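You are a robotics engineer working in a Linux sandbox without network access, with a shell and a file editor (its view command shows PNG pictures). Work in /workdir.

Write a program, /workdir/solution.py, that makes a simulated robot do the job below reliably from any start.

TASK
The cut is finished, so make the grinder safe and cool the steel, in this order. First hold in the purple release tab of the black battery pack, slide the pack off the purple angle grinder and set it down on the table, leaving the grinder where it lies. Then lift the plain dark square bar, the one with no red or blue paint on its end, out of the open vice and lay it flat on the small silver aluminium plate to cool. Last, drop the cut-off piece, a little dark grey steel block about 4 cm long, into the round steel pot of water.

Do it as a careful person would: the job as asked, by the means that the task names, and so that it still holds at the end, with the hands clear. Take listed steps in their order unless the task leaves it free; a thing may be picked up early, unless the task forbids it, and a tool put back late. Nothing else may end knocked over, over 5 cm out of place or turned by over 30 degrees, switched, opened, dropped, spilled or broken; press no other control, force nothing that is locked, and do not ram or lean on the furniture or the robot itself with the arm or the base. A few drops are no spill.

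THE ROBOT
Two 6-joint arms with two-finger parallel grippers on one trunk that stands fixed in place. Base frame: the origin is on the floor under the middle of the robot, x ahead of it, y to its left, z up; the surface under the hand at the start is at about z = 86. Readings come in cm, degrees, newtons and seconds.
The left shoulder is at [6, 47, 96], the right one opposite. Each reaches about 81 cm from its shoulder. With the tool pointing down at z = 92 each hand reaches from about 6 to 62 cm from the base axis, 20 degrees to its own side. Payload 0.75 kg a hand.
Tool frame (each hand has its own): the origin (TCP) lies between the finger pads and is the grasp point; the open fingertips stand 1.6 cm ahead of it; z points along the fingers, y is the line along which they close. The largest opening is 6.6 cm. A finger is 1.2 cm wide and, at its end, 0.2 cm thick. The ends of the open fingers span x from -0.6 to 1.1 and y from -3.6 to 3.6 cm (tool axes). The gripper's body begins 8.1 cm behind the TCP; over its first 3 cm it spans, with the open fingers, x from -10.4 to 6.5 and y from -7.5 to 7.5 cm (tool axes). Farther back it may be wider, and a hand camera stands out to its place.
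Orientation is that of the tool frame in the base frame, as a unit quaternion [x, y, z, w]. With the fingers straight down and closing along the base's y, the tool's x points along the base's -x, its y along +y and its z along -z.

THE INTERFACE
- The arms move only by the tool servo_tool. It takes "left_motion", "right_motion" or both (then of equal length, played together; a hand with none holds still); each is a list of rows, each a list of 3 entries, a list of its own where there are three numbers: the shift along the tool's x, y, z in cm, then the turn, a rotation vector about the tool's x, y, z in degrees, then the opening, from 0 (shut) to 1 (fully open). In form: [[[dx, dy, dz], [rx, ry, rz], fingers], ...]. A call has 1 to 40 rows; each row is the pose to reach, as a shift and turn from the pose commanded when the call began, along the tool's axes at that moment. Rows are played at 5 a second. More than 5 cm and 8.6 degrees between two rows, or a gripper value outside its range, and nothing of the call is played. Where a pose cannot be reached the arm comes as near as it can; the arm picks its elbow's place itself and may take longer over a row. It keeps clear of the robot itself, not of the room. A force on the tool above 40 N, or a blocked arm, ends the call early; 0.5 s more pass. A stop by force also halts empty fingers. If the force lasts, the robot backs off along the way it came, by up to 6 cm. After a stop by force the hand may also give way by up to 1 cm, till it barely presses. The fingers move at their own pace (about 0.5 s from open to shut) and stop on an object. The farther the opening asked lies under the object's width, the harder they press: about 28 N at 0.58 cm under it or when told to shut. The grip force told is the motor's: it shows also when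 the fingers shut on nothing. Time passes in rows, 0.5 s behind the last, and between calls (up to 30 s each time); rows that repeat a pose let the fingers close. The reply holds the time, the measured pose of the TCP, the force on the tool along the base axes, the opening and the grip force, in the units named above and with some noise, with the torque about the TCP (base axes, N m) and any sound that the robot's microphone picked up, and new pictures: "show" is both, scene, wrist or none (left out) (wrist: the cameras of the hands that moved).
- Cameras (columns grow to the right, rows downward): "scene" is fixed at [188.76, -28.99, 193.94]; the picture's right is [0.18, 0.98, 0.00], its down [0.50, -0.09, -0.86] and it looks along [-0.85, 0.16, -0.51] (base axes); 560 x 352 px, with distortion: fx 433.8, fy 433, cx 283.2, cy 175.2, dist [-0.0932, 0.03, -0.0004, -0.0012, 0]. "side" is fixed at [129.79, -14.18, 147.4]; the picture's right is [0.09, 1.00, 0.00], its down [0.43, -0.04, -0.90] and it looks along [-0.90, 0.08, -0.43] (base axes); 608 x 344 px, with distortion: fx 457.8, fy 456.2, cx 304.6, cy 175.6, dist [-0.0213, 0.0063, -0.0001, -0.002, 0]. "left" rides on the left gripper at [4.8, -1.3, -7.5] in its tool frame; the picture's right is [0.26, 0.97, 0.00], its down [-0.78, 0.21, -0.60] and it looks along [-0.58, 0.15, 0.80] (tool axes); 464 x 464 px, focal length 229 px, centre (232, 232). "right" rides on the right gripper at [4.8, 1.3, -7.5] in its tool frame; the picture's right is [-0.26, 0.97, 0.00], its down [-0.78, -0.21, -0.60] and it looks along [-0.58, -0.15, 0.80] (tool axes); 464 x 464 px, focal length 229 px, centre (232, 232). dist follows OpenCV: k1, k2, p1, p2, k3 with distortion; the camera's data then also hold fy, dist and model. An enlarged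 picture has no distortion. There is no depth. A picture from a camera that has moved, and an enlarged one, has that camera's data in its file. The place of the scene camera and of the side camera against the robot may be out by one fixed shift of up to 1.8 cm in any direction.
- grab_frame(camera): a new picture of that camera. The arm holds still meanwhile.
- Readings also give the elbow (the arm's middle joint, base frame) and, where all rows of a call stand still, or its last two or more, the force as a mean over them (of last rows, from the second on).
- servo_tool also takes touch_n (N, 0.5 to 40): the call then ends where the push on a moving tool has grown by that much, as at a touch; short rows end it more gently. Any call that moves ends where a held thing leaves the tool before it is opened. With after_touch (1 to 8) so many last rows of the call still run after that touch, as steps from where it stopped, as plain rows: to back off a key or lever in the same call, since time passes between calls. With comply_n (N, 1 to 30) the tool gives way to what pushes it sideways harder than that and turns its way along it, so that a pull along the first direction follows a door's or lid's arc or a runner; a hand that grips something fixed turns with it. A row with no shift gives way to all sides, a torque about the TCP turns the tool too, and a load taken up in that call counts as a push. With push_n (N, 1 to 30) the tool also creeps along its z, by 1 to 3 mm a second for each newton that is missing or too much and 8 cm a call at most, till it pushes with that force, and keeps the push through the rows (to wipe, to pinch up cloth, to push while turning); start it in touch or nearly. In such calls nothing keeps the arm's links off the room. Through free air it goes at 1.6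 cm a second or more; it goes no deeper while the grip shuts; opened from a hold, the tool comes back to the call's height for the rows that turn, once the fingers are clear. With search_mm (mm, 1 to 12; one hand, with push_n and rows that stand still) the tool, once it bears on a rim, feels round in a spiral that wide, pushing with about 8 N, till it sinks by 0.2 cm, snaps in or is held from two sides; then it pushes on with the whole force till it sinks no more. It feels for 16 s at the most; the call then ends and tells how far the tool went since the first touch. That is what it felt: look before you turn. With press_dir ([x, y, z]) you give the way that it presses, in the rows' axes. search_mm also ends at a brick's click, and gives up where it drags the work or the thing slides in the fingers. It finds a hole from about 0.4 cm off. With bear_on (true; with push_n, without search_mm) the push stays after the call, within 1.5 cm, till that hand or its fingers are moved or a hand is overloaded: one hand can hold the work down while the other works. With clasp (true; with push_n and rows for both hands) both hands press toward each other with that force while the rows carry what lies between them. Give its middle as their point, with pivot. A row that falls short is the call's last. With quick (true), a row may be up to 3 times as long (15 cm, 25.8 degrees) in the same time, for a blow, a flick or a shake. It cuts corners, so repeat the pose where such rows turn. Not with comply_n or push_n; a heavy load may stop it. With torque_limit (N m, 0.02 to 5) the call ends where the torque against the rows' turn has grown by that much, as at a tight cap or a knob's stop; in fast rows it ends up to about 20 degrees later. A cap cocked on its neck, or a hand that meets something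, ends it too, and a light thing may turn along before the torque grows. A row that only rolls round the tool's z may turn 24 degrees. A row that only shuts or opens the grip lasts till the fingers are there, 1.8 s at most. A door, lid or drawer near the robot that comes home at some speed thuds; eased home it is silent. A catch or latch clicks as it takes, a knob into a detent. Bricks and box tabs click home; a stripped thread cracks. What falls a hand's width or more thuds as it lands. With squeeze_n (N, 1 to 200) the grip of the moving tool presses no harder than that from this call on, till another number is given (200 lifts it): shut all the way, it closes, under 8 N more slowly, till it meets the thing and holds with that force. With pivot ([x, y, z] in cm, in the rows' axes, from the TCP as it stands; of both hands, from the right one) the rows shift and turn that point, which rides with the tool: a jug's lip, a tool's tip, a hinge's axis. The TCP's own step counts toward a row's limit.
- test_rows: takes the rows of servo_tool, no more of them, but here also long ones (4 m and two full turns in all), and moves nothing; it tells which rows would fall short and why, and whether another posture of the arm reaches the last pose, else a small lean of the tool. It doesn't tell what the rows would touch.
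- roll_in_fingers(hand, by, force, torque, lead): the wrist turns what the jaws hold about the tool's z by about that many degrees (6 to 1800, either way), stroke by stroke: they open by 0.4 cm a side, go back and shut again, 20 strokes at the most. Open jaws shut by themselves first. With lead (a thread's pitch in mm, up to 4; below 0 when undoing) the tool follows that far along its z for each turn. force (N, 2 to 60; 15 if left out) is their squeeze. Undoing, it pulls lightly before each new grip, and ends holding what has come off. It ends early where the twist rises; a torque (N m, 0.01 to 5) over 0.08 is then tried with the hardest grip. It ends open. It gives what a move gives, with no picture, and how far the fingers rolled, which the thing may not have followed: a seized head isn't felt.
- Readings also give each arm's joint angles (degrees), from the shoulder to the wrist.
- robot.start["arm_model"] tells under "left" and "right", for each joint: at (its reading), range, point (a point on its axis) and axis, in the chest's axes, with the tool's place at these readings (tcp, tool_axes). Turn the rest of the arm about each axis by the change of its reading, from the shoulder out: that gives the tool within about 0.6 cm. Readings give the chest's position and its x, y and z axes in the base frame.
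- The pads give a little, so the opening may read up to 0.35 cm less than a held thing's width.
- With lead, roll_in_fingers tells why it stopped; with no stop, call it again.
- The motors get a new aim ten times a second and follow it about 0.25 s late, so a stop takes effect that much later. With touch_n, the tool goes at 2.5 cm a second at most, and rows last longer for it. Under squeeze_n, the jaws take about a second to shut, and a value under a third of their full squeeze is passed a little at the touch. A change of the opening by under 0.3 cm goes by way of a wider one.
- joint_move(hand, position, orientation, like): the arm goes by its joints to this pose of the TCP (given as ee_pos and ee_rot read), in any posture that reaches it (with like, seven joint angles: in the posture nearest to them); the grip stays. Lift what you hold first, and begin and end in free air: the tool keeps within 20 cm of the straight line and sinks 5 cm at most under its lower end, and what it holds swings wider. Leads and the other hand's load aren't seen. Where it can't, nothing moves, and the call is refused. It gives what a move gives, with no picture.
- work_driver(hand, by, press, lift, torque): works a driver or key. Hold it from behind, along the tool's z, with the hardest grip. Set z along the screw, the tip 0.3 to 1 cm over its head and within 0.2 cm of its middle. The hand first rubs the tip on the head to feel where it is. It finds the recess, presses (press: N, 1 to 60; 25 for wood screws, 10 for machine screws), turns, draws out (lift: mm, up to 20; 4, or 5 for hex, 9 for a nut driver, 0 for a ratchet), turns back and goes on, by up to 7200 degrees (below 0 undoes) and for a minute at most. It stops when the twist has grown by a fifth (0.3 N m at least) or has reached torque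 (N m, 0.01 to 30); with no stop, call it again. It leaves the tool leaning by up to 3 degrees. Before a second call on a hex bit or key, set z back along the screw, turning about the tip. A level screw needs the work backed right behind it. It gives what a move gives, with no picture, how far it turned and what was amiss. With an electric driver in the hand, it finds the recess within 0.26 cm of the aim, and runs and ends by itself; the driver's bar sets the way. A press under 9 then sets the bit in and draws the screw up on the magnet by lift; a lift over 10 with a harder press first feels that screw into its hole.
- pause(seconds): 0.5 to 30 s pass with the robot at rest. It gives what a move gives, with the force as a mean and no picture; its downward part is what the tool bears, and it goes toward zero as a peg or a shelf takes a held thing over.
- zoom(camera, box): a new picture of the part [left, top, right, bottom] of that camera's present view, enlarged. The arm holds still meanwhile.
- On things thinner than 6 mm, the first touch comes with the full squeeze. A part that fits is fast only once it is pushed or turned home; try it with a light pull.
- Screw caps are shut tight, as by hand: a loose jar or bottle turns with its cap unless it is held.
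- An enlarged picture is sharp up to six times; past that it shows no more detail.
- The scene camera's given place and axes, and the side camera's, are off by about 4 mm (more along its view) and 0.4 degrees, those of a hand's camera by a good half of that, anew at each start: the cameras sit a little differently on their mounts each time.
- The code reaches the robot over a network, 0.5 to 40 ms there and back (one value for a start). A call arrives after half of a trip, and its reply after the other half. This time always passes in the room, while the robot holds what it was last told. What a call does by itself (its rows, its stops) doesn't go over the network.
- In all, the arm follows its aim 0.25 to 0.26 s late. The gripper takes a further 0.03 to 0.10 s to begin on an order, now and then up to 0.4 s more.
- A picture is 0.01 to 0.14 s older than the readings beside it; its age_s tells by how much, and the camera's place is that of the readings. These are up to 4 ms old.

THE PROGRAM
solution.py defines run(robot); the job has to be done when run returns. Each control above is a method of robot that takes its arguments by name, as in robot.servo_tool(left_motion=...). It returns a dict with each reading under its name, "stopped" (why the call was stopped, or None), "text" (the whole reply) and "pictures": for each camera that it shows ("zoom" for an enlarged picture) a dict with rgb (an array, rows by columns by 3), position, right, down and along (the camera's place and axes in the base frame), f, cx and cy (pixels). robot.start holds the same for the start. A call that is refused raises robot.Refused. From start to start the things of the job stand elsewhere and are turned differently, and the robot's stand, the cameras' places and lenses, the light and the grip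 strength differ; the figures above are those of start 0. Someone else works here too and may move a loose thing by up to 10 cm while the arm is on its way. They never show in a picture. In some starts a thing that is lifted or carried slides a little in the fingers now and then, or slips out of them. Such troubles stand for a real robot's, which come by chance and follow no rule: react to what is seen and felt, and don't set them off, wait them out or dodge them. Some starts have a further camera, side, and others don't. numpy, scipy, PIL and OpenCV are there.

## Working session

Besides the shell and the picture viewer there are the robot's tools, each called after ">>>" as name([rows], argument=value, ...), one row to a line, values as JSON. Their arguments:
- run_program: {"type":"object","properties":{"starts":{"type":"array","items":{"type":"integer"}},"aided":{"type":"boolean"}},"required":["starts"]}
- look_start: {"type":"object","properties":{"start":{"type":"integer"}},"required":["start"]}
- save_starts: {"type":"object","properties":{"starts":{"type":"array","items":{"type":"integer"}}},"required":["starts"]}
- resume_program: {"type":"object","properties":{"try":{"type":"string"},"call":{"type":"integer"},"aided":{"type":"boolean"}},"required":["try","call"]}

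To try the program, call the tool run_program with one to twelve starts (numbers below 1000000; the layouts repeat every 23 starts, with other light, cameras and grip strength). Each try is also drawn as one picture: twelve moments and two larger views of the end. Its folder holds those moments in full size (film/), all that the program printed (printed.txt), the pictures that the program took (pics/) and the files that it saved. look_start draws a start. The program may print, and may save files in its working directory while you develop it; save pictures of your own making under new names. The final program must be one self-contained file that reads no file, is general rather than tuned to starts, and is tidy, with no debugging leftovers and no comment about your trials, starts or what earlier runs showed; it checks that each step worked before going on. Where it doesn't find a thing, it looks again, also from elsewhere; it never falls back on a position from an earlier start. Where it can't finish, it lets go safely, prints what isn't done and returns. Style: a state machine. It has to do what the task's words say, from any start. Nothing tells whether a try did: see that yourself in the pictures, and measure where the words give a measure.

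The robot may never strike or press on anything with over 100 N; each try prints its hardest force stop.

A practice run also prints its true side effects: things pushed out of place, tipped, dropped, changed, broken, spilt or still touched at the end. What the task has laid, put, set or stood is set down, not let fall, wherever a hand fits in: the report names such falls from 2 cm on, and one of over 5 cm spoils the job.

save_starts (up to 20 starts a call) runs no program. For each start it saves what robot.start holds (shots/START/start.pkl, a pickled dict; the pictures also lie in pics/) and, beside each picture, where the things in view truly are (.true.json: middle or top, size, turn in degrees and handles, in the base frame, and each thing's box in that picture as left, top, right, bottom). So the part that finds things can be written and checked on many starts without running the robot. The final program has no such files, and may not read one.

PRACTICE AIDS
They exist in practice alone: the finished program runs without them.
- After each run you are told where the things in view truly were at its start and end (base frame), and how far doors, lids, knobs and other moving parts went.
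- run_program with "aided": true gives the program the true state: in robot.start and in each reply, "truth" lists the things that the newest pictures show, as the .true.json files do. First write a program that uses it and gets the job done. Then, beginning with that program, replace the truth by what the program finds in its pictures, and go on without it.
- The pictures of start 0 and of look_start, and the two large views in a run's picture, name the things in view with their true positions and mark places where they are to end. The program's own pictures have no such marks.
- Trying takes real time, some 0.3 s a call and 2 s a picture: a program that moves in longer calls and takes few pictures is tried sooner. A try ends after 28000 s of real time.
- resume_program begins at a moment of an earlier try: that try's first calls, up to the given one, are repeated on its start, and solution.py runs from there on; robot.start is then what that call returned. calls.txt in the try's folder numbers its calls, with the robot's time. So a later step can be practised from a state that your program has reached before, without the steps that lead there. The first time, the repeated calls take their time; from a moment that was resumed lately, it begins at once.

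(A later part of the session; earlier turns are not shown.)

```bash
cd /workdir && ls && cat build.sh && wc -l src/*.py && cat src/a_geom.py src/b_things.py
```

```text
__pycache__
arm0.py
brief.py
build.sh
calib.py
dev.py
dumptruth.py
e1.py
e10.py
e11.py
e12.py
e13.py
e14.py
e2.py
e3.py
e4.py
e5.py
e6.py
e7.py
e8.py
e9.py
errmodel.py
exp.sh
explib.py
fingers.py
fit0.pkl
fit1.pkl
fitdev.py
fitdims.py
fitgive.py
hook1.py
kin.py
lib.py
model0.py
mont.py
off.py
pics
reach.py
rect.py
runs
sfm.py
shots
showlog.py
solution.py
src
start0
sub.py
t1.py
t10.py
t10a.txt
t10b.txt
t11.py
t12.py
t2.py
t3.py
t4.py
t5.py
t6.py
t7.py
t8.py
t9.py
tail.py
tau.py
tr.py
v
#!/bin/bash
cd /workdir; cat src/[a-z]_*.py > solution.py; [ "$1" = final ] || cat tail.py >> solution.py; python -m py_compile solution.py
  173 src/a_geom.py
   82 src/b_things.py
  180 src/c_vision.py
  186 src/d_arm.py
  223 src/e_world.py
  185 src/f_plan.py
  200 src/g_look.py
  311 src/h_job.py
 1540 total
from collections import Counter, namedtuple
from functools import lru_cache, partial
from itertools import product

import cv2
import numpy as np
from scipy.spatial.transform import Rotation

# ---------------------------------------------------------------- geometry (cm, degrees)

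X, Y, Z = np.eye(3)
DOWN = np.diag([-1.0, 1.0, -1.0])


def vec(*a):
    return np.array(a, float)


def unit(v):
    return v / (np.linalg.norm(v, axis=-1, keepdims=True) + 1e-12)


def rot(turn):
    x, y, z = np.radians(turn)
    angle = np.sqrt(x * x + y * y + z * z) + 1e-12
    K = np.array([[0, -z, y], [z, 0, -x], [-y, x, 0]]) / angle
    return np.eye(3) + np.sin(angle) * K + (1 - np.cos(angle)) * K @ K


def rotvec(R):
    return Rotation.from_matrix(R).as_rotvec(degrees=True)


def angle_about(axis, a, b):
    """The turn about `axis` that takes the direction a toward b."""
    return np.degrees(np.arctan2(np.linalg.det([axis, a, b]), a @ b - (a @ axis) * (b @ axis)))


def wrap(angle, period=360.0):
    return (angle + period / 2) % period - period / 2


class Pose:
    """A rigid frame: `pose(points)` maps into the parent, `a @ b` chains, `~a` inverts."""

    def __init__(self, p=(0, 0, 0), R=None):
        self.p = np.array(p, float)
        self.R = np.eye(3) if R is None else np.array(R, float)

    def __call__(self, points):
        return np.asarray(points, float) @ self.R.T + self.p

    def __matmul__(self, other):
        return Pose(self(other.p), self.R @ other.R)

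    def __invert__(self):
        return Pose(-self.R.T @ self.p, self.R.T)

    def moved(self, shift=(0, 0, 0), turn=(0, 0, 0)):
        """Shifted, and turned about its own origin, along the parent's axes."""
        return Pose(self.p + shift, rot(turn) @ self.R)

    @property
    def yaw(self):
        return np.degrees(np.arctan2(self.R[1, 0], self.R[0, 0]))


def placed(x, y, z, yaw):
    return Pose((x, y, z), rot(yaw * Z))


# ---------------------------------------------------------------- shapes

class Box:
    """A box with edges rounded by r. `weight` says how well its edges show (0: it only hides)."""

    def __init__(self, x, y, z, r=0.0, weight=1.0):
        self.lo, self.hi = np.array([x, y, z], float).T
        self.r, self.weight = r, weight

    def edges(self, eye, spacing):
        lo, hi = self.lo + self.r, self.hi - self.r
        for k in range(3):
            i, j = (k + 1) % 3, (k + 2) % 3
            for si, sj in ((-1, -1), (-1, 1), (1, -1), (1, 1)):
                a, b = si * np.eye(3)[i], sj * np.eye(3)[j]
                middle = np.where(a + b > 0, hi, lo)
                middle[k] = (lo[k] + hi[k]) / 2
                to_eye = eye - middle
                facing = vec(to_eye @ a, to_eye @ b) - self.r
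                if facing.max() <= 0:
                    continue
                length = hi[k] - lo[k]
                n = int(np.clip(round(length / (spacing * np.linalg.norm(to_eye))), 1, 40))
                tangent = np.eye(3)[k]
                if facing.min() > 0:
                    out, weight = unit(a + b), self.weight * (0.7 if self.r < 0.1 else 0.3)
                else:
                    out, weight = unit(np.cross(tangent, to_eye)), self.weight
                    out = out * np.sign(out @ (a + b))
                s = ((np.arange(n) + 0.5) / n - 0.5) * length
                yield middle + self.r * out + s[:, None] * tangent, np.tile(tangent, (n, 1)), length / n, weight

    def corners(self):
        return np.array(list(product(*zip(self.lo, self.hi))))

    def hides(self, eye, points):
        margin = 0.3 * self.r + 0.02
        ray = points - eye
        ray = np.where(np.abs(ray) < 1e-9, 1e-9, ray)
        a, b = (self.lo + margin - eye) / ray, (self.hi - margin - eye) / ray
        near, far = np.minimum(a, b).max(1), np.maximum(a, b).min(1)
        return (near < far) & (near < 1) & (far > 0)

    def distance(self, points):
        q = np.maximum(self.lo - points, points - self.hi)
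        return np.linalg.norm(np.maximum(q, 0), axis=-1) + np.minimum(q.max(-1), 0)


class Cylinder:
    """A cylinder along one of the frame's axes; `rings` are the ends whose outline shows."""

    def __init__(self, axis, centre, span, radius, weight=1.0, rings=(0, 1), sides=True, bore=-np.inf):
        self.k, self.span, self.radius, self.bore = axis, span, radius, bore
        self.weight, self.rings, self.sides = weight, rings, sides
        self.axis = np.eye(3)[axis]
        self.centre = np.insert(vec(*centre), axis, 0.0)

    def edges(self, eye, spacing):
        u, v = np.eye(3)[(self.k + 1) % 3], np.eye(3)[(self.k + 2) % 3]
        to_eye = eye - self.centre
        step = spacing * np.linalg.norm(to_eye - np.mean(self.span) * self.axis)
        n = int(np.clip(2 * np.pi * self.radius / step, 8, 60))
        angle = 2 * np.pi * np.arange(n)[:, None] / n
        radial = np.cos(angle) * u + np.sin(angle) * v
        for end in self.rings:
            points = self.centre + self.span[end] * self.axis + self.radius * radial
            shows = (((eye - points) * radial).sum(1) > 0) | ((eye[self.k] - self.span[end]) * (end - 0.5) > 0)
            yield points[shows], np.cross(self.axis, radial)[shows], min(2 * np.pi / n, 0.3) * self.radius, self.weight
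        across = to_eye - (to_eye @ self.axis) * self.axis
        cos = self.radius / np.linalg.norm(across)
        if self.sides and cos < 1:
            length = self.span[1] - self.span[0]
            n = int(np.clip(round(length / step), 1, 40))
            s = self.span[0] + (np.arange(n)[:, None] + 0.5) / n * length
            for side in (-1, 1):
                out = cos * unit(across) + side * np.sqrt(1 - cos ** 2) * np.cross(self.axis, unit(across))
                yield self.centre + self.radius * out + s * self.axis, np.tile(self.axis, (n, 1)), length / n, self.weight

    def corners(self):
        ring = [rot(turn * self.axis) @ np.roll(self.axis, 1) * self.radius for turn in range(0, 360, 20)]
        return np.array([self.centre + end * self.axis + out for end in self.span for out in ring])

    def hides(self, eye, points):
        ray, start = points - eye, eye - self.centre
        along = np.where(np.abs(ray[:, self.k]) < 1e-9, 1e-9, ray[:, self.k])
        a, b = (self.span[0] + 0.02 - eye[self.k]) / along, (self.span[1] - 0.02 - eye[self.k]) / along
        ray, start = ray * (1 - self.axis), start * (1 - self.axis)
        qa, qb = (ray ** 2).sum(1) + 1e-12, ray @ start
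        root = qb ** 2 - qa * (start @ start - (self.radius - 0.03) ** 2)
        half = np.sqrt(np.maximum(root, 0))
        near = np.maximum(np.minimum(a, b), (-qb - half) / qa)
        far = np.minimum(np.maximum(a, b), (-qb + half) / qa)
        through = [np.linalg.norm(start + t[:, None] * ray, axis=1) < self.bore for t in (near, np.minimum(far, 1))]
        return (root > 0) & (near < far) & (near < 1) & (far > 0) & ~(through[0] & through[1])

    def distance(self, points):
        along, out = points[..., self.k], np.linalg.norm((points - self.centre) * (1 - self.axis), axis=-1)
        q = np.stack([np.maximum(self.bore - out, out - self.radius),
                      np.maximum(self.span[0] - along, along - self.span[1])], -1)
        return np.linalg.norm(np.maximum(q, 0), axis=-1) + np.minimum(q.max(-1), 0)


# ---------------------------------------------------------------- the things (origins under their middles)

TABLE = 86.0
FLOORS = {"grinder": 0.85, "vice": 8.5, "plate": 0.4, "pot": 0.4}      # how high these bear what lies on or in them
PACK_SEAT = Pose((-14.0, 0, FLOORS["grinder"]))       # the pack on its rails, in the grinder's frame
SEATS = {"grinder": PACK_SEAT, "vice": Pose((-4.1, 0, FLOORS["vice"]), rot(90 * Z))}
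FULCRUM = vec(2.7, 0, 7.57)                           # the top of the grinder's foot, in the seated pack's frame

# What a thing may lie on (None is the table) and how, the likeliest first.
UPRIGHT = Pose()
TOPPLED = (Pose((5.25, 0, 2.6), rot(-90 * Y)), Pose((-5.25, 0, 2.6), rot(90 * Y)), Pose((0, 5.25, 3.55), rot(90 * X)))
BEDS = {"pack": [(None, UPRIGHT), ("grinder", UPRIGHT), *((None, rest) for rest in TOPPLED)],
        "bar": [("vice", UPRIGHT), ("plate", UPRIGHT), (None, UPRIGHT), ("vice", Pose(Z))],
        "piece": [(bed, UPRIGHT) for bed in (None, "plate")]}

# `period` is the turn after which a thing looks the same; `step` is the grid on which it is sought;
# `proof` is the share of its edges that pictures must bear out for it to count as found.
Kind = namedtuple("Kind", "parts size period step proof")


def pack_parts(x=0.0, z=0.0):
    """The battery pack: body, grey shoe (toward +x), top of the release tab (toward -x) and lamps."""
    return [Box((x - 2.5, x + 2), (-3.55, 3.55), (z, z + 10.5), 0.5),
            Box((x + 2, x + 2.6), (-3, 3), (z + 0.3, z + 9.8), 0.2),
            Box((x - 3.17, x - 2.5), (-1.5, 1.5), (z + 10, z + 10.1)),
            *(Box((x - 1, x - 0.48), (y - 0.4, y + 0.4), (z + 10.5, z + 10.57)) for y in (-1.2, 0, 1.2))]


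GRINDER = [Box((-11.1, -9), (-3.65, 3.65), (0.05, 8.42), 0.5),
           Box((-16.4, -11.1), (-3.4, 3.4), (0, 0.8), 0.2, 0.5),
           Cylinder(0, (0, 3.55), (-9, -1), 2.7, 1, ()),
           Cylinder(0, (0, 3.55), (1, 9), 3.1, 1, ()),
           Cylinder(2, (13.1, 0), (0, 8), 3.0, 0),
           Cylinder(1, (13.1, 3.3), (-14, -5), 1.4, 0.5, ()),
           Cylinder(2, (13.1, 0), (8.25, 8.45), 6.2, 1, (1,), False),
           Cylinder(2, (13.1, 0), (8.45, 8.5), 4.1, 1, (1,), False)]
VICE = [Box((-9.8, 9.8), (-7.5, 7.5), (0, 1.3), 0.4),
        Box((-9.3, -5.3), (-5, 5), (1.3, 9.35), 0.4),
        Box((-6.1, -5.3), (-5, 5), (8.5, 9.5)),
        Box((-5.3, -2.9), (-5, 5), (1.4, 8.5)),
        Box((-2.3, 0.3), (-5, 5), (8.5, 9.5)),
        Box((0.3, 3.7), (-5, 5), (3.1, 9.4), 0.4),
        Box((-2.9, 9.7), (-4, 4), (1.4, 3)),
        Box((7.7, 9.7), (-2.4, 2.4), (3, 7.4), 0.4),
        Cylinder(0, (0, 5.6), (3.7, 14.5), 0.85, 0.3, ()),
        Cylinder(0, (0, 5.6), (14.5, 16.9), 1.2, 0.5),
        Box((15, 16.5), (-6.5, 6.5), (3.8, 7.4), 0, 0),
        *(Cylinder(2, (x, y), (1.3, 1.55), 1.05, 1, (1,), False) for x in (-7.3, 6.7) for y in (-6.2, 6.2))]
POT = [Cylinder(2, (0, 0), (0.3, 12.7), 6.2, 0.5, (0,), bore=5.9),
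       Cylinder(2, (0, 0), (12.7, 12.9), 6.45, 1, (1,), False, bore=5.9),
       Cylinder(2, (0, 0), (12.9, 12.95), 5.9, 1, (1,), False, bore=5.9)]

KINDS = {"grinder with pack": Kind(GRINDER + pack_parts(*PACK_SEAT.p[::2]), vec(35, 13, 11), 360, 1.5, 0.42),
         "grinder": Kind(GRINDER, vec(35, 13, 9), 360, 1.5, 0.4),
         "pack": Kind(pack_parts(), vec(5.2, 7.1, 10.5), 360, 0.8, 0.55),
         "vice": Kind(VICE, vec(20, 15, 9.5), 360, 1.2, 0.48),
         "pot": Kind(POT, vec(13, 13, 13), 0, 0.8, 0.48),
         "plate": Kind([Box((-7.5, 7.5), (-5, 5), (0, 0.4))], vec(15, 10, 0.4), 180, 0.8, 0.62),
         "bar": Kind([Box((-11, 11), (-0.6, 0.6), (0, 1.2))], vec(22, 1.2, 1.2), 180, 0.6, 0.55),
         "piece": Kind([Box((-2, 2), (-0.6, 0.6), (0, 1.2))], vec(4, 1.2, 1.2), 180, 0.4, 0.48)}


def lump(z0, x0, y0, z1, x1=None, y1=None):
    """The eight corners of a body whose rectangular section changes evenly from z0 to z1."""
    return np.array([(x, y, z) for z, xs, ys in ((z0, x0, y0), (z1, x1 or x0, y1 or y0)) for x in xs for y in ys], float)


def bounds(name):
    x, y, z = KINDS[name].size
    return lump(0, (-x / 2, x / 2), (-y / 2, y / 2), z)


def fill(corners, spacing=1.5):
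    """Points spread through a lump."""
    cube = corners.reshape(2, 2, 2, 3)
    for axis in range(3):
        a, b = cube.take([0], axis), cube.take([1], axis)
        count = int(np.linalg.norm(b - a, axis=-1).max() / spacing) + 2
        cube = np.concatenate([a + (b - a) * s for s in np.linspace(0, 1, count)], axis)
    return cube.reshape(-1, 3)
```

```bash
cd /workdir && cat src/c_vision.py
```

```text
# ---------------------------------------------------------------- pictures

# Points on the edges of things, each with the stretch of edge that it stands for.
Marks = namedtuple("Marks", "points spans weights owner")


def outline(things, names, eye, spacing):
    """The edges of the named ones among the things (name: pose) that show from `eye`, about `spacing` radians apart."""
    parts = [(owner, part, pose) for owner, (name, pose) in enumerate(things.items()) for part in KINDS[name].parts]
    rows = [np.c_[pose(points), tangents @ pose.R.T * length, np.tile((weight, owner, k), (len(points), 1))]
            for k, (owner, part, pose) in enumerate(parts) if part.weight and list(things)[owner] in names
            for points, tangents, length, weight in part.edges((~pose)(eye), spacing)]
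    rows = np.vstack(rows + [np.zeros((0, 9))])
    for k, (_, part, pose) in enumerate(parts):
        rows = rows[(rows[:, 8] == k) | ~part.hides((~pose)(eye), (~pose)(rows[:, :3]))]
    return Marks(rows[:, :3], rows[:, 3:6], rows[:, 6], rows[:, 7].astype(int))


def only(marks, chosen):
    return Marks(*(column[chosen] for column in marks))


class View:
    """One picture: where its camera is, and how plainly edges of each direction show in it."""

    DIRECTIONS = 12
    BLURS = vec(1.2, 1.8, 2.7, 4.0, 6.0)
    TONES = np.array([[0.3, 0.5, 0.2], [1, -1, 0], [-0.5, -0.5, 1]], "f4")

    def __init__(self, camera, picture):
        self.camera, self.rgb = camera, picture["rgb"]
        self.f, self.centre = picture["f"], vec(picture["cx"], picture["cy"]) - 0.5
        axes = np.array([picture["right"], picture["down"], picture["along"]]).T
        self.told = self.pose = Pose(picture["position"], Rotation.from_matrix(axes).as_matrix())
        self.height, self.width = self.rgb.shape[:2]
        self.open = np.pad(np.ones((self.height - 6, self.width - 6), "u1"), 3)
        self.tones = cv2.GaussianBlur(np.log(self.rgb.astype("f4") + 25) @ self.TONES.T, (0, 0), 0.7)
        self.ridges, self.faint = self.find_ridges()
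        self.blurred = {}

    def find_ridges(self):
        """For each direction, thin lines where the picture changes across it; and the change that is just noise."""
        dx, dy = (cv2.Sobel(self.tones, cv2.CV_32F, i, 1 - i, scale=1 / 8) for i in (1, 0))
        v, u = np.mgrid[-5:6, -5:6]
        strengths, crests = [], []
        for angle in np.pi * np.arange(self.DIRECTIONS) / self.DIRECTIONS:
            c, s = float(np.cos(angle)), float(np.sin(angle))
            streak = np.exp(-0.5 * ((u * c + v * s) / 2.5) ** 2 - 0.5 * ((v * c - u * s) / 0.5) ** 2)
            change = cv2.filter2D(dy * c - dx * s, -1, streak / streak.sum())
            strength = np.sqrt(cv2.transform(change * change, np.ones((1, 3))))
            beside = [cv2.warpAffine(strength, np.array([[1, 0, -k * s], [0, 1, k * c]]), (self.width, self.height))
                      for k in (-1, 1)]
            strengths.append(strength)
            crests.append((strength >= beside[0]) & (strength > beside[1]))
        strengths = np.array(strengths)
        faint = 0.006 + 2 * float(np.median(strengths[:, ::4, ::4]))
        crests = np.array(crests) & (strengths > 0.85 * strengths.max(0))
        return crests * strengths ** 2 / (strengths ** 2 + faint ** 2), faint

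    def evidence(self, blur):
        """For each direction and pixel, up to 1 for an edge of that direction within `blur` pixels."""
        blur = self.BLURS[np.abs(np.log(self.BLURS / blur)).argmin()]
        if blur not in self.blurred:
            near = np.array([cv2.GaussianBlur(layer * self.open, (0, 0), blur) for layer in self.ridges])
            near = np.minimum(near * np.float32(2.5 * blur), 1)
            self.blurred[blur] = 1.25 * (near - near.mean(0))
        return self.blurred[blur]

    def depth(self, points):
        return (points - self.pose.p) @ self.pose.R[:, 2]

    def project(self, points):
        local = (points - self.pose.p) @ self.pose.R
        return self.f * local[..., :2] / np.maximum(local[..., 2:], 0.3) + self.centre

    def cover(self, mask, points, margin):
        """Clears in `mask` what the hull of `points` hides, and `margin` pixels round it."""
        points = points[self.depth(points) > 0.5]
        if len(points) > 2:
            hull = cv2.convexHull(np.clip(self.project(points), -9000, 9000).astype("i4"))
            cv2.fillConvexPoly(mask, hull, 0)
            cv2.polylines(mask, [hull], True, 0, int(2 * margin) + 1)

    def index(self, u, v):
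        return np.clip(v + 0.5, 0, self.height - 1).astype("i4") * self.width + np.clip(u + 0.5, 0, self.width - 1).astype("i4")

    def shows(self, points):
        return (self.open.take(self.index(*self.project(points).T)) > 0) & (self.depth(points) > 1)

    def colourful(self, points):
        """Which of the points show in a strong colour."""
        hues = self.tones.reshape(-1, 3)[:, 1:]
        return np.linalg.norm(hues[self.index(*self.project(points).T)] - np.median(hues[::50], 0), axis=1) > 0.4

    def strokes(self, marks):
        """The marks in pixels: places, half stretches, offsets of their direction's layer, and weights."""
        places = self.project(marks.points)
        halves = self.project(marks.points + marks.spans / 2) - places
        layers = np.round(np.arctan2(halves[:, 1], halves[:, 0]) / np.pi * self.DIRECTIONS).astype("i4") % self.DIRECTIONS
        weights = marks.weights * np.minimum(np.linalg.norm(halves, axis=1) / 4, 1)
        return places, halves, layers * self.open.size, weights

    def match(self, marks, reach):
        """For each mark: its normal, how far along that the picture's edge lies, and how sure that is."""
        places, halves, _, _ = self.strokes(marks)
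        normals = unit(halves) @ np.array([[0, 1.0], [-1, 0]])
        offsets = np.arange(-int(2.5 * reach + 2), int(2.5 * reach + 2) + 0.1, 0.5)
        grid = (places[:, None, None] + offsets[:, None, None] * normals[:, None, None]
                + np.linspace(-0.8, 0.8, 5)[:, None] * halves[:, None, None])
        profile = cv2.remap(self.tones, grid.reshape(len(places), -1, 2).astype("f4"), None, cv2.INTER_LINEAR,
                            borderMode=cv2.BORDER_REPLICATE).reshape(len(places), -1, 5, 3).mean(2)
        change = np.linalg.norm(profile[:, 2:] - profile[:, :-2], axis=-1)
        a, b, c = change[:, :-2], change[:, 1:-1], change[:, 2:]
        peaks = offsets[2:-2] + 0.5 * np.clip(0.5 * (a - c) / (a - 2 * b + c - 1e-9), -0.5, 0.5)
        votes = ((b >= a) & (b > c)) * b ** 2 / (b ** 2 + (1.5 * self.faint) ** 2) * (1 + 5 * np.minimum(b, 0.2))
        votes = votes * np.exp(-0.5 * (peaks / reach) ** 2)
        total = votes.sum(1)
        return normals, (votes * peaks).sum(1) / (total + 1e-9), total / (total + 0.3)


class Search:
    """Seeks one thing in several views at once; `rest` is its pose but for a shift and turn on the level."""

    def __init__(self, name, rest, views, masks):
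        self.name, self.kind, self.rest = name, KINDS[name], rest
        self.views, self.masks = views, masks
        self.layers = {}

    def rate(self, x, y, yaw, shifts, tolerance):
        """The share of the thing's edges that the pictures bear out, for each shift from (x, y)."""
        pose, total = placed(x, y, 0, yaw) @ self.rest, np.zeros(len(shifts), "c8")
        slack = np.abs(shifts).max() + self.kind.size.max() / 2
        for k, (view, mask) in enumerate(zip(self.views, self.masks)):
            depth, place = view.depth(pose.p), view.project(pose.p)
            beyond = np.maximum(-place, place - (view.width, view.height)).max()
            if depth < 2 or beyond > 2 * slack * view.f / depth:
                continue
            blur = view.BLURS[np.abs(np.log(view.BLURS * depth / (tolerance * view.f))).argmin()]
            if (k, blur) not in self.layers:
                self.layers[k, blur] = ((view.evidence(blur) + np.complex64(1j)) * mask).ravel()
            spacing = np.clip(self.kind.size.max() / 12 / depth, 3 / view.f, None)
            marks = outline({self.name: pose}, [self.name], view.pose.p, spacing)
            _, halves, layers, _ = view.strokes(marks)
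            weights = marks.weights * np.linalg.norm(halves, axis=1)
            local = ((marks.points - view.pose.p) @ view.pose.R).astype("f4")
            moved = (shifts @ view.pose.R[:2]).astype("f4")
            scale = np.float32(view.f) / np.maximum(moved[:, 2:] + local[:, 2], 0.3)
            u, v = ((moved[:, i:i + 1] + local[:, i]) * scale + np.float32(view.centre[i]) for i in (0, 1))
            total += self.layers[k, blur].take(layers + view.index(u, v)) @ (weights / (weights.sum() + 1e-9)).astype("c8")
        return total.real / np.maximum(total.imag + 0.1, 0.75)

    def best(self, x, y, yaws, reach, step, tolerance):
        line = np.arange(-round(reach / step), round(reach / step) + 1) * step
        shifts = np.stack(np.meshgrid(line, line), -1).reshape(-1, 2)
        for yaw in yaws:
            rates = self.rate(x, y, yaw, shifts, tolerance)
            yield rates.max(), x + shifts[rates.argmax(), 0], y + shifts[rates.argmax(), 1], yaw

    def run(self, centre, reach, yaw=0.0, swing=180.0):
        """The likeliest places within `reach` (x, y) of `centre` and `swing` of `yaw`, as (rate, pose), best first."""
        step, period = self.kind.step, self.kind.period
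        turn = np.degrees(2.6 * step / np.hypot(*self.kind.size[:2]))
        swing = min(swing, period / 2)
        yaws = yaw + np.linspace(-swing, swing, 2 * int(np.ceil(swing / turn)) + 1)
        side = max(0.4 * min(np.linalg.norm(view.pose.p - centre) for view in self.views), 8.0)
        counts = np.ceil(2 * np.ones(2) * reach / side).astype(int)
        xs, ys = (centre[i] + (np.ones(2) * reach)[i] * ((2 * np.arange(n) + 1) / n - 1) for i, n in enumerate(counts))
        rough = sorted((found for x in xs for y in ys
                        for found in self.best(x, y, yaws, np.max(reach / counts), step, 0.5 * step)), reverse=True)
        leads = []
        for found in rough:
            if len(leads) < 5 / step and all(np.hypot(found[1] - lead[1], found[2] - lead[2]) > 2.5
                                             or abs(wrap(found[3] - lead[3], period or 1)) > 3 * turn for lead in leads):
                leads.append(found)
        for share, tolerance in ((0.4, 0.3 * step), (0.15, 0.15)):
            turns = share * turn * (np.arange(-2, 3) if period else np.zeros(1))
            leads = [max(self.best(x, y, yaw + turns, 3 * share * step, share * step, tolerance)) for _, x, y, yaw in leads]
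        return [(float(rate), placed(x, y, 0, yaw) @ self.rest) for rate, x, y, yaw in sorted(leads, reverse=True)]
```

```bash
cd /workdir && cat src/d_arm.py src/e_world.py
```

```text
# ---------------------------------------------------------------- an arm

TIPS = 1.6        # how far the fingertips stand ahead of the TCP
WIDEST = 6.6
EYE = vec(4.8, 0, -7.5)
FINGER = np.array([(x * side, y, z) for z, section in ((TIPS, ((0.6, 0), (0.6, 0.25))), (-4.6, ((2.8, 0.4), (1.7, 2.2))),
                                                       (-8.1, ((2.2, -0.3), (2, 2.6))))
                   for side in (-1, 1) for x, y in section])
HOUSING = [lump(-8.1, (-2.8, 2.8), (-7.5, 7.5), -11.3),
           lump(-9.4, (-11.1, -6), (-2.2, 2.2), -13.6),
           lump(-11, (-7, 2.8), (-2.6, 2.6), -14),
           lump(-14, (-2.8, 2.8), (-2.8, 2.8), -22),
           lump(-7.3, (2.8, 6.5), (-2.4, 2.4), -10)]


def fingers(opening):
    """The fingers as lumps in the tool's frame."""
    return [(FINGER[first:first + 8] + opening / 2 * Y) * (1, side, 1) for side in (-1, 1) for first in (0, 4)]


@lru_cache
def hand_points(opening):
    return np.vstack([fill(part, 1) for part in fingers(opening)] + [fill(part, 2) for part in HOUSING])


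class Trouble(Exception):
    """A step did not go as planned."""


class Arm:
    """Moves one hand to true poses, allowing for the joints' offsets, sag and friction."""

    def __init__(self, robot, side):
        self.robot, self.side = robot, side
        model = robot.start["arm_model"][side]
        chest = Pose(robot.start["chest position"], np.array(robot.start["chest axes"]).T)
        self.used = [i for i, (lo, hi) in enumerate(model["range"]) if hi > lo]
        self.home = np.array(model["at"])[self.used]
        self.limits = np.array(model["range"])[self.used]
        self.points = chest(model["point"])[self.used]
        self.axes = unit(np.array(model["axis"])[self.used] @ chest.R.T)
        self.tool = chest @ Pose(model["tcp"], Rotation.from_matrix(np.array(model["tool_axes"]).T).as_matrix())
        self.shoulder = self.points[1]
        self.offset = np.zeros(6)         # true joint angles less the readings
        self.opening = WIDEST             # what the fingers are told
        self.load = None                  # the held thing's name, and its pose in the tool's frame
        self.heard = ""
        self.read(robot.start)
        self.goal, self.play = self.q, np.zeros(6)

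    def read(self, reply):
        self.q = np.array(reply[self.side + "_joint angles"])[self.used]
        self.width = reply[self.side + "_gripper_width"]

    # ---- kinematics

    def links(self, q):
        frames = [Pose()]
        for axis, point, turn in zip(self.axes, self.points, q - self.home):
            R = rot(axis * turn)
            frames.append(frames[-1] @ Pose(point - R @ point, R))
        return frames

    def fk(self, q):
        return self.links(q)[-1] @ self.tool

    @property
    def pose(self):
        return self.fk(self.q + self.offset)

    def hinges(self, q):
        """Each joint's axis and a point on it."""
        return [(frame.R @ axis, frame(point)) for frame, axis, point in zip(self.links(q), self.axes, self.points)]

    def ik(self, pose, stretch=0.98):
        """The readings that put the tool truly at `pose`, elbow up; None if there are none."""
        a, (_, shoulder, elbow, _, wrist, _) = self.axes, self.points
        aim = (pose @ ~self.tool)(wrist) - shoulder
        upper, fore = elbow - shoulder, wrist - elbow
        cos = (aim @ aim - upper @ upper - fore @ fore) / (2 * np.linalg.norm(upper) * np.linalg.norm(fore))
        if abs(cos) > stretch:
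            return None
        d = np.zeros(6)
        d[0] = angle_about(a[0], np.cross(a[1], Z), aim)
        d[2] = np.degrees(np.arccos(cos)) - angle_about(a[2], upper, fore)
        d[1] = angle_about(a[1], upper + rot(a[2] * d[2]) @ fore, rot(-a[0] * d[0]) @ aim)
        rest = (rot(a[0] * d[0]) @ rot(a[1] * d[1]) @ rot(a[2] * d[2])).T @ pose.R @ self.tool.R.T
        roll = rest @ a[5]
        d[3] = angle_about(a[3], a[5], roll)
        d[4] = angle_about(a[4], a[5], rot(-a[3] * d[3]) @ roll)
        d[5] = angle_about(a[5], a[4], (rot(a[3] * d[3]) @ rot(a[4] * d[4])).T @ rest @ a[4])
        q = wrap(self.home + d - self.offset)
        return q if np.all((q > self.limits[:, 0] + 2) & (q < self.limits[:, 1] - 2)) and q[4] > 10 else None

    def easy_ik(self, pose):
        """As ik, but only for postures that leave room to move about."""
        q = self.ik(pose, 0.92)
        roomy = q is not None and np.all((q > self.limits[:, 0] + 10) & (q < self.limits[:, 1] - 8))
        return q if roomy and q[4] > 22 and abs(q[3]) < 80 else None

    # ---- its shape

    def limbs(self, q):
        """The upper arm and the forearm as lumps in the base frame."""
        _, (axis, shoulder), (_, elbow), _, (_, wrist), _ = self.hinges(q + self.offset)
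        return [Pose(a, np.c_[np.cross(axis, unit(b - a)), axis, unit(b - a)])(
            lump(-3, (-thick, thick), (-thick, thick), np.linalg.norm(b - a) + 3))
            for a, b, thick in ((shoulder, elbow, 5.5), (elbow, wrist, 3.5))]

    def held(self):
        return [self.load[1](bounds(self.load[0]))] if self.load else []

    def body(self, q):
        """Points through the forearm, the hand and its load."""
        hand = np.vstack([hand_points(self.opening)] + [fill(part) for part in self.held()])
        return np.vstack([self.fk(q + self.offset)(hand), fill(self.limbs(q)[1], 5)])

    # ---- motion

    def give(self, q):
        """How far each joint sags at `q`, and how far friction holds it back from there."""
        out = np.linalg.norm((self.links(q)[4](self.points[4]) - self.shoulder)[:2])
        return vec(0, 0.6 + 0.024 * out, 0.45, 0, 0, 0), vec(0.15, 0.05 + 0.023 * out, 0.48, 0.25, 0.25, 0.2)

    def follow(self, path, free=True, hold=2):
        """Plays joint goals. A `free` move is one through air, so where it ends tells how the joints sag."""
        back = ~self.fk(self.goal - self.give(self.goal)[0] + self.play)
        previous, rows = self.q if free else self.goal, []
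        for q in path:
            sag, friction = self.give(q)
            self.play = np.clip(self.play + 10 * (q - previous), -friction, friction)
            step, previous = back @ self.fk(q - sag + self.play), q
            rows.append([step.p.tolist(), rotvec(step.R).tolist(), self.opening / WIDEST])
        reply = self.robot.servo_tool(**{self.side + "_motion": rows + rows[-1:] * hold})
        self.read(reply)
        self.heard += str(reply.get("heard", ""))
        self.goal = self.q if free or reply["stopped"] else path[-1]
        self.play = sag if reply["stopped"] else np.clip(self.play + path[-1] - self.goal, -friction, friction)
        if reply["stopped"]:
            raise Trouble(reply["stopped"])

    def straight(self, start, end, step):
        """Joint goals along the straight line between two poses; None if it leaves the arm's reach."""
        shift, turn = end.p - start.p, rotvec(end.R @ start.R.T)
        count = min(int(max(np.linalg.norm(shift), np.linalg.norm(turn) / 2.5) / step) + 1, 36)
        path = [self.ik(start.moved(shift * k / count, turn * k / count)) for k in range(1, count + 1)]
        return None if any(q is None for q in path) else path

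    def line(self, end, step=1.2, free=True):
        path = self.straight(self.pose if free else self.fk(self.goal + self.offset), end, step)
        if path is None:
            raise Trouble("a pose is out of reach")
        self.follow(path, free)

    def settle(self, pose, within=0.2, tries=3):
        for _ in range(tries):
            if np.linalg.norm(self.pose.p - pose.p) > within:
                self.line(pose)

    def swing(self, corners):
        """Goes by the joints through the given readings."""
        path = [self.q]
        for q in corners:
            start, end = self.fk(path[-1]), self.fk(q)
            count = int(max(np.abs((q - path[-1]) / (2, 2, 3, 4, 4, 5)).max(), np.linalg.norm(end.p - start.p) / 2.2,
                            np.linalg.norm(rotvec(end.R @ start.R.T)) / 5)) + 1
            path += list(np.linspace(path[-1], q, count + 1)[1:])
        for first in range(1, len(path), 24):
            self.follow(path[first:first + 24])

    def grip(self, opening):
        """Opens or shuts the fingers where the hand is."""
        self.opening = opening
        self.follow([self.goal], free=False, hold=5)

    def lower(self, pose, farthest):
        """Goes down past `pose` until something bears the hand up, then stops pressing."""
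        self.line(pose.moved(1.0 * Z), 0.5)
        start = self.pose
        for depth in np.arange(0.35, 1.0 + farthest, 0.35):
            self.line(start.moved(-depth * Z), free=False)
            if self.pose.p[2] - (start.p[2] - depth) > 0.55:
                return self.follow([self.q])
        raise Trouble("nothing bore the load where it was to be set down")


# ---------------------------------------------------------------- what is known of the scene

class World:
    """A Kalman filter over the things' places, the joints' offsets and the cameras' mounting errors."""

    def __init__(self, arms):
        self.arms = arms
        self.anchors = {}                 # where each thing was last found
        self.random = np.random.default_rng(0)
        spreads = {name: (1, 1, 1) for name in KINDS}
        spreads.update({camera: (0.35,) * 3 + (0.3,) * 3 for camera in ("scene", "side")})
        for side in arms:
            spreads.update({side: (0.15,) * 3 + (0.2,) * 3, side + " joints": (2, 0.4, 0.5, 4, 1.5, 3.5)})
        ends = np.cumsum([len(spread) for spread in spreads.values()])
        self.slots = {key: slice(end - len(spread), end) for (key, spread), end in zip(spreads.items(), ends)}
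        self.x = np.zeros(ends[-1])
        self.P = np.diag(np.concatenate(list(spreads.values())) ** 2.0)
        shared = np.zeros((len(self.x), 3))
        shared[self.slots["scene"]][:3] = shared[self.slots["side"]][:3] = 0.8 * np.eye(3)
        self.P += shared @ shared.T
        self.last_q = {side: arm.q for side, arm in arms.items()}
        for arm in arms.values():         # the readings are off by degrees, but only by millimetres at the fingers
            typical = Pose(arm.shoulder + 41 * X, DOWN)
            rows = np.zeros((3, len(self.x)))
            rows[:, self.slots[arm.side + " joints"]] = np.radians(
                [np.cross(axis, typical.p - point) for axis, point in arm.hinges(arm.ik(typical))]).T
            self.P = self.narrowed(rows.T @ rows / 0.5 ** 2)

    def narrowed(self, information):
        P = np.linalg.solve(np.eye(len(self.x)) + self.P @ information, self.P)
        return (P + P.T) / 2

    def __contains__(self, name):
        return name in self.anchors

    def __getitem__(self, name):
        x, y, yaw = self.x[self.slots[name]]
        return self.anchors[name].moved((x, y, 0), yaw * Z)

    def put(self, name, pose, spread=0.7):
        slot = self.slots[name]
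        self.anchors[name] = pose
        self.x[slot] = self.P[slot, :] = self.P[:, slot] = 0
        self.P[slot, slot] = np.diag([spread, spread, np.degrees(2 * spread / KINDS[name].size[0])]) ** 2

    def forget(self, name):
        self.anchors.pop(name, None)

    def doubt(self, arm):
        """How uncertain the hand's orientation still is, in degrees."""
        slot = self.slots[arm.side + " joints"]
        axes = np.array([axis for axis, _ in arm.hinges(arm.q)])
        return np.sqrt(np.trace(axes.T @ self.P[slot, slot] @ axes))

    # ---- from the unknowns to pixels

    def aim(self, view):
        """Gives the view its camera's pose as now estimated."""
        error = self.x[self.slots[view.camera]]
        view.pose = view.told @ Pose(error[:3], rot(error[3:])) if view.camera in self.arms else view.told.moved(*error.reshape(2, 3))
        if view.camera in self.arms:
            arm = self.arms[view.camera]
            view.pose = arm.fk(view.q + self.x[self.slots[arm.side + " joints"]]) @ ~arm.fk(view.q) @ view.pose

    def marks(self, view, names, pixels, supposed=()):
        """The visible edges of the named things, where they are known or `supposed` to be."""
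        self.aim(view)
        things = {name: self[name] for name in self.anchors} | dict(supposed)
        marks = outline(things, names, view.pose.p, pixels / view.f)
        return only(marks, view.shows(marks.points))

    def jacobian(self, view, marks):
        """How far each mark moves in the picture for a unit of each unknown."""
        speed = np.zeros((len(marks.points), len(self.x), 3))

        def turning(axis, origin):
            return np.radians(np.cross(axis, marks.points - origin))

        axes = view.pose.R.T if view.camera in self.arms else np.eye(3)
        first = self.slots[view.camera].start
        for k, axis in enumerate(axes):
            speed[:, first + k], speed[:, first + 3 + k] = -axis, -turning(axis, view.pose.p)
        if view.camera in self.arms:
            arm, slot = self.arms[view.camera], self.slots[view.camera + " joints"]
            speed[:, slot] = -np.stack([turning(*hinge) for hinge in arm.hinges(view.q + self.x[slot])], 1)
        for owner, name in enumerate(self.anchors):
            own, first = marks.owner == owner, self.slots[name].start
            speed[own, first], speed[own, first + 1] = X, Y
            speed[own, first + 2] = turning(Z, self[name].p)[own] * bool(KINDS[name].period)
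        local, speed = (marks.points - view.pose.p) @ view.pose.R, speed @ view.pose.R
        flow = speed[..., :2] - speed[..., 2:] * (local[:, None, :2] / local[:, None, 2:])
        return (view.f * flow / local[:, None, 2:]).transpose(0, 2, 1)

    # ---- learning from a picture

    def align(self, view, names, prior):
        """Moves the unknowns, within their uncertainty, to where the edges fit the picture best."""
        root = np.linalg.cholesky(self.P)
        for spread in (1.3, 0.3):
            marks = self.marks(view, names, 12)
            if len(marks.points) < 8:
                return
            flow = self.jacobian(view, marks) @ root
            _, sizes, basis = np.linalg.svd(flow.reshape(-1, len(self.x)), full_matrices=False)
            sizes = sizes / np.sqrt(len(flow))
            if sizes[0] * spread < 1.3:
                return
            basis, sizes = basis[sizes > 0.4], sizes[sizes > 0.4]
            flow, so_far = (flow @ basis.T).astype("f4"), basis @ np.linalg.solve(root, self.x - prior)
            places, _, layers, weights = view.strokes(marks)
            best, step = np.zeros((1, len(sizes))), np.full(len(sizes), spread)
            for blur in view.BLURS[view.BLURS <= sizes[0] * spread][::-1]:
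                count = (3000 if len(best) > 1 else 12000) // len(best)
                trials = np.repeat(best, count, 0)
                trials = np.vstack([0 * step, best, trials + step * self.random.normal(size=trials.shape)]).astype("f4")
                u, v = (np.float32(places[:, i]) + trials @ flow[:, i].T for i in (0, 1))
                rates = view.evidence(blur).take(layers + view.index(u, v)) @ np.float32(weights / (weights.sum() + 10))
                best = trials[np.argsort(((trials + so_far) ** 2).sum(1) / 250 - rates)[:40]]
                step = np.minimum(0.5 * step, 0.6 * blur / sizes)
            self.x = self.x + root @ (best[0] @ basis)

    def refine(self, view, names, prior):
        """Draws the edges onto the picture's; gives the uncertainty that is left."""
        P = self.P
        for reach in (3, 2, 1.5, 1.2, 1):
            marks = self.marks(view, names, 8)
            if not len(marks.points):
                break
            normals, offsets, sure = view.match(marks, reach)
            weights = view.strokes(marks)[3]
            weights = weights * sure / (1 + np.bincount(marks.owner, weights) / 25)[marks.owner]
            weights = weights / (0.7 ** 2 + (0.06 * view.f / view.depth(marks.points)) ** 2)
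            J = np.einsum("ni,nik->nk", normals, self.jacobian(view, marks))
            P = self.narrowed(J.T @ (J * weights[:, None]))
            self.x = prior + P @ (J.T @ (weights * (offsets + J @ (self.x - prior))))
        return P

    def support(self, views, names, supposed=()):
        """For each named thing in view: the share of its edges that the pictures bear out, and their amount."""
        owners = list(self.anchors | dict(supposed))
        amounts, sums = np.zeros((2, len(owners)))
        for view in views:
            marks = self.marks(view, names, 8, supposed)
            places, _, layers, weights = view.strokes(marks)
            found = view.evidence(1.8).take(layers + view.index(*places.T))
            np.add.at(amounts, marks.owner, weights)
            np.add.at(sums, marks.owner, weights * found)
        return {name: (total / amount, amount) for name, total, amount in zip(owners, sums, amounts) if amount > 1}

    def share(self, views, name, pose):
        """How well the views bear out a thing at that pose, from 0 to 1."""
        share, amount = self.support(views, [name], {name: pose}).get(name, (0, 0))
        return share * min(amount / (2 * KINDS[name].size[0]), 1)

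    def suspicion(self, views, name, pose):
        """How much a would-be piece looks like a part of something longer, or a would-be bar like a painted one."""
        if name == "piece":
            return max(0.1, *(self.share(views, name, pose @ Pose(x * X)) for x in (-4.6, 4.6))) - 0.1
        for view in views if name == "bar" else ():
            along = (~pose)(self.marks(view, [name], 4, {name: pose}).points)[:, 0]
            for end in (along[along < -8], along[along > 8]):
                if len(end) > 3 and view.colourful(pose(0.95 * end[:, None] * X + 0.6 * Z)).mean() > 0.4:
                    return 1.0
        return 0.0

    def absorb(self, view, names):
        """Learns from those of the named things that one view shows where they were."""
        prior = self.x.copy()
        self.align(view, names, prior)
        P = self.refine(view, names, prior)
        support = self.support([view], names)
        borne_out = [name for name, (share, _) in support.items() if share > 0.25]
        if not borne_out:
            self.x, P = prior, self.P
        elif len(borne_out) < len(support):
            P = self.refine(view, borne_out, prior)
        self.P = P
        for side, arm in self.arms.items():
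            arm.offset = self.x[self.slots[side + " joints"]].copy()

    def admit(self, view):
        """Readies a new picture: blanks the robot out of it and allows for play in the joints."""
        view.q = self.arms[view.camera].q if view.camera in self.arms else None
        self.aim(view)
        for side, arm in self.arms.items():
            own = side == view.camera
            if own:
                travel = min(np.abs(arm.q - self.last_q[side]).max() / 15, 1.0)
                slot, self.last_q[side] = self.slots[side + " joints"], arm.q
                self.P[slot, slot] += (0.1 + travel) * np.diag(vec(0.12, 0.1, 0.1, 0.2, 0.2, 0.2) ** 2)
            shape = fingers(arm.width) + arm.held() + ([] if own else HOUSING)
            for corners in [arm.pose(part) for part in shape] + ([] if own else arm.limbs(arm.q)):
                view.cover(view.open, fill(corners, 4), 8 if own else 3)

    def uncovered(self, view, *names):
        """The part of a view that neither the robot nor a known thing takes up, but for those named."""
        mask = view.open.copy()
        self.aim(view)
        for other in set(self.anchors) - {"plate", *names}:
            for part in KINDS[other].parts:
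                view.cover(mask, self[other](part.corners()), 2)
        return mask

    def search(self, name, on, rest, views, centre, reach, **turned):
        """The likeliest places of a thing that lies on the table, or on the thing named by `on`."""
        masks = [self.uncovered(view, name, on) for view in views]
        if on == "pot":
            for view, mask in zip(views, masks):
                walls = np.ones_like(mask)
                view.cover(walls, self["pot"](POT[-1].corners()), 0)
                mask[walls > 0] = 0
        return Search(name, rest.moved((TABLE + FLOORS.get(on, 0)) * Z), views, masks).run(centre, reach, **turned)

    def clutter(self, views, patches):
        """For each patch of points on the table: how much edge shows there, from 0 where it is bare to 1."""
        total, count = np.zeros(len(patches)), np.zeros(len(patches))
        for view in views:
            mask, edges = self.uncovered(view), cv2.dilate(view.ridges.max(0), np.ones((5, 5))) > 0.7
            for k, points in enumerate(patches):
                pixels = view.index(*view.project(points).T)
                pixels = pixels[(mask.take(pixels) > 0) & (view.depth(points) > 1)]
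                total[k], count[k] = total[k] + edges.take(pixels).sum(), count[k] + len(pixels)
        return (total + 1) / (count + 1)
```

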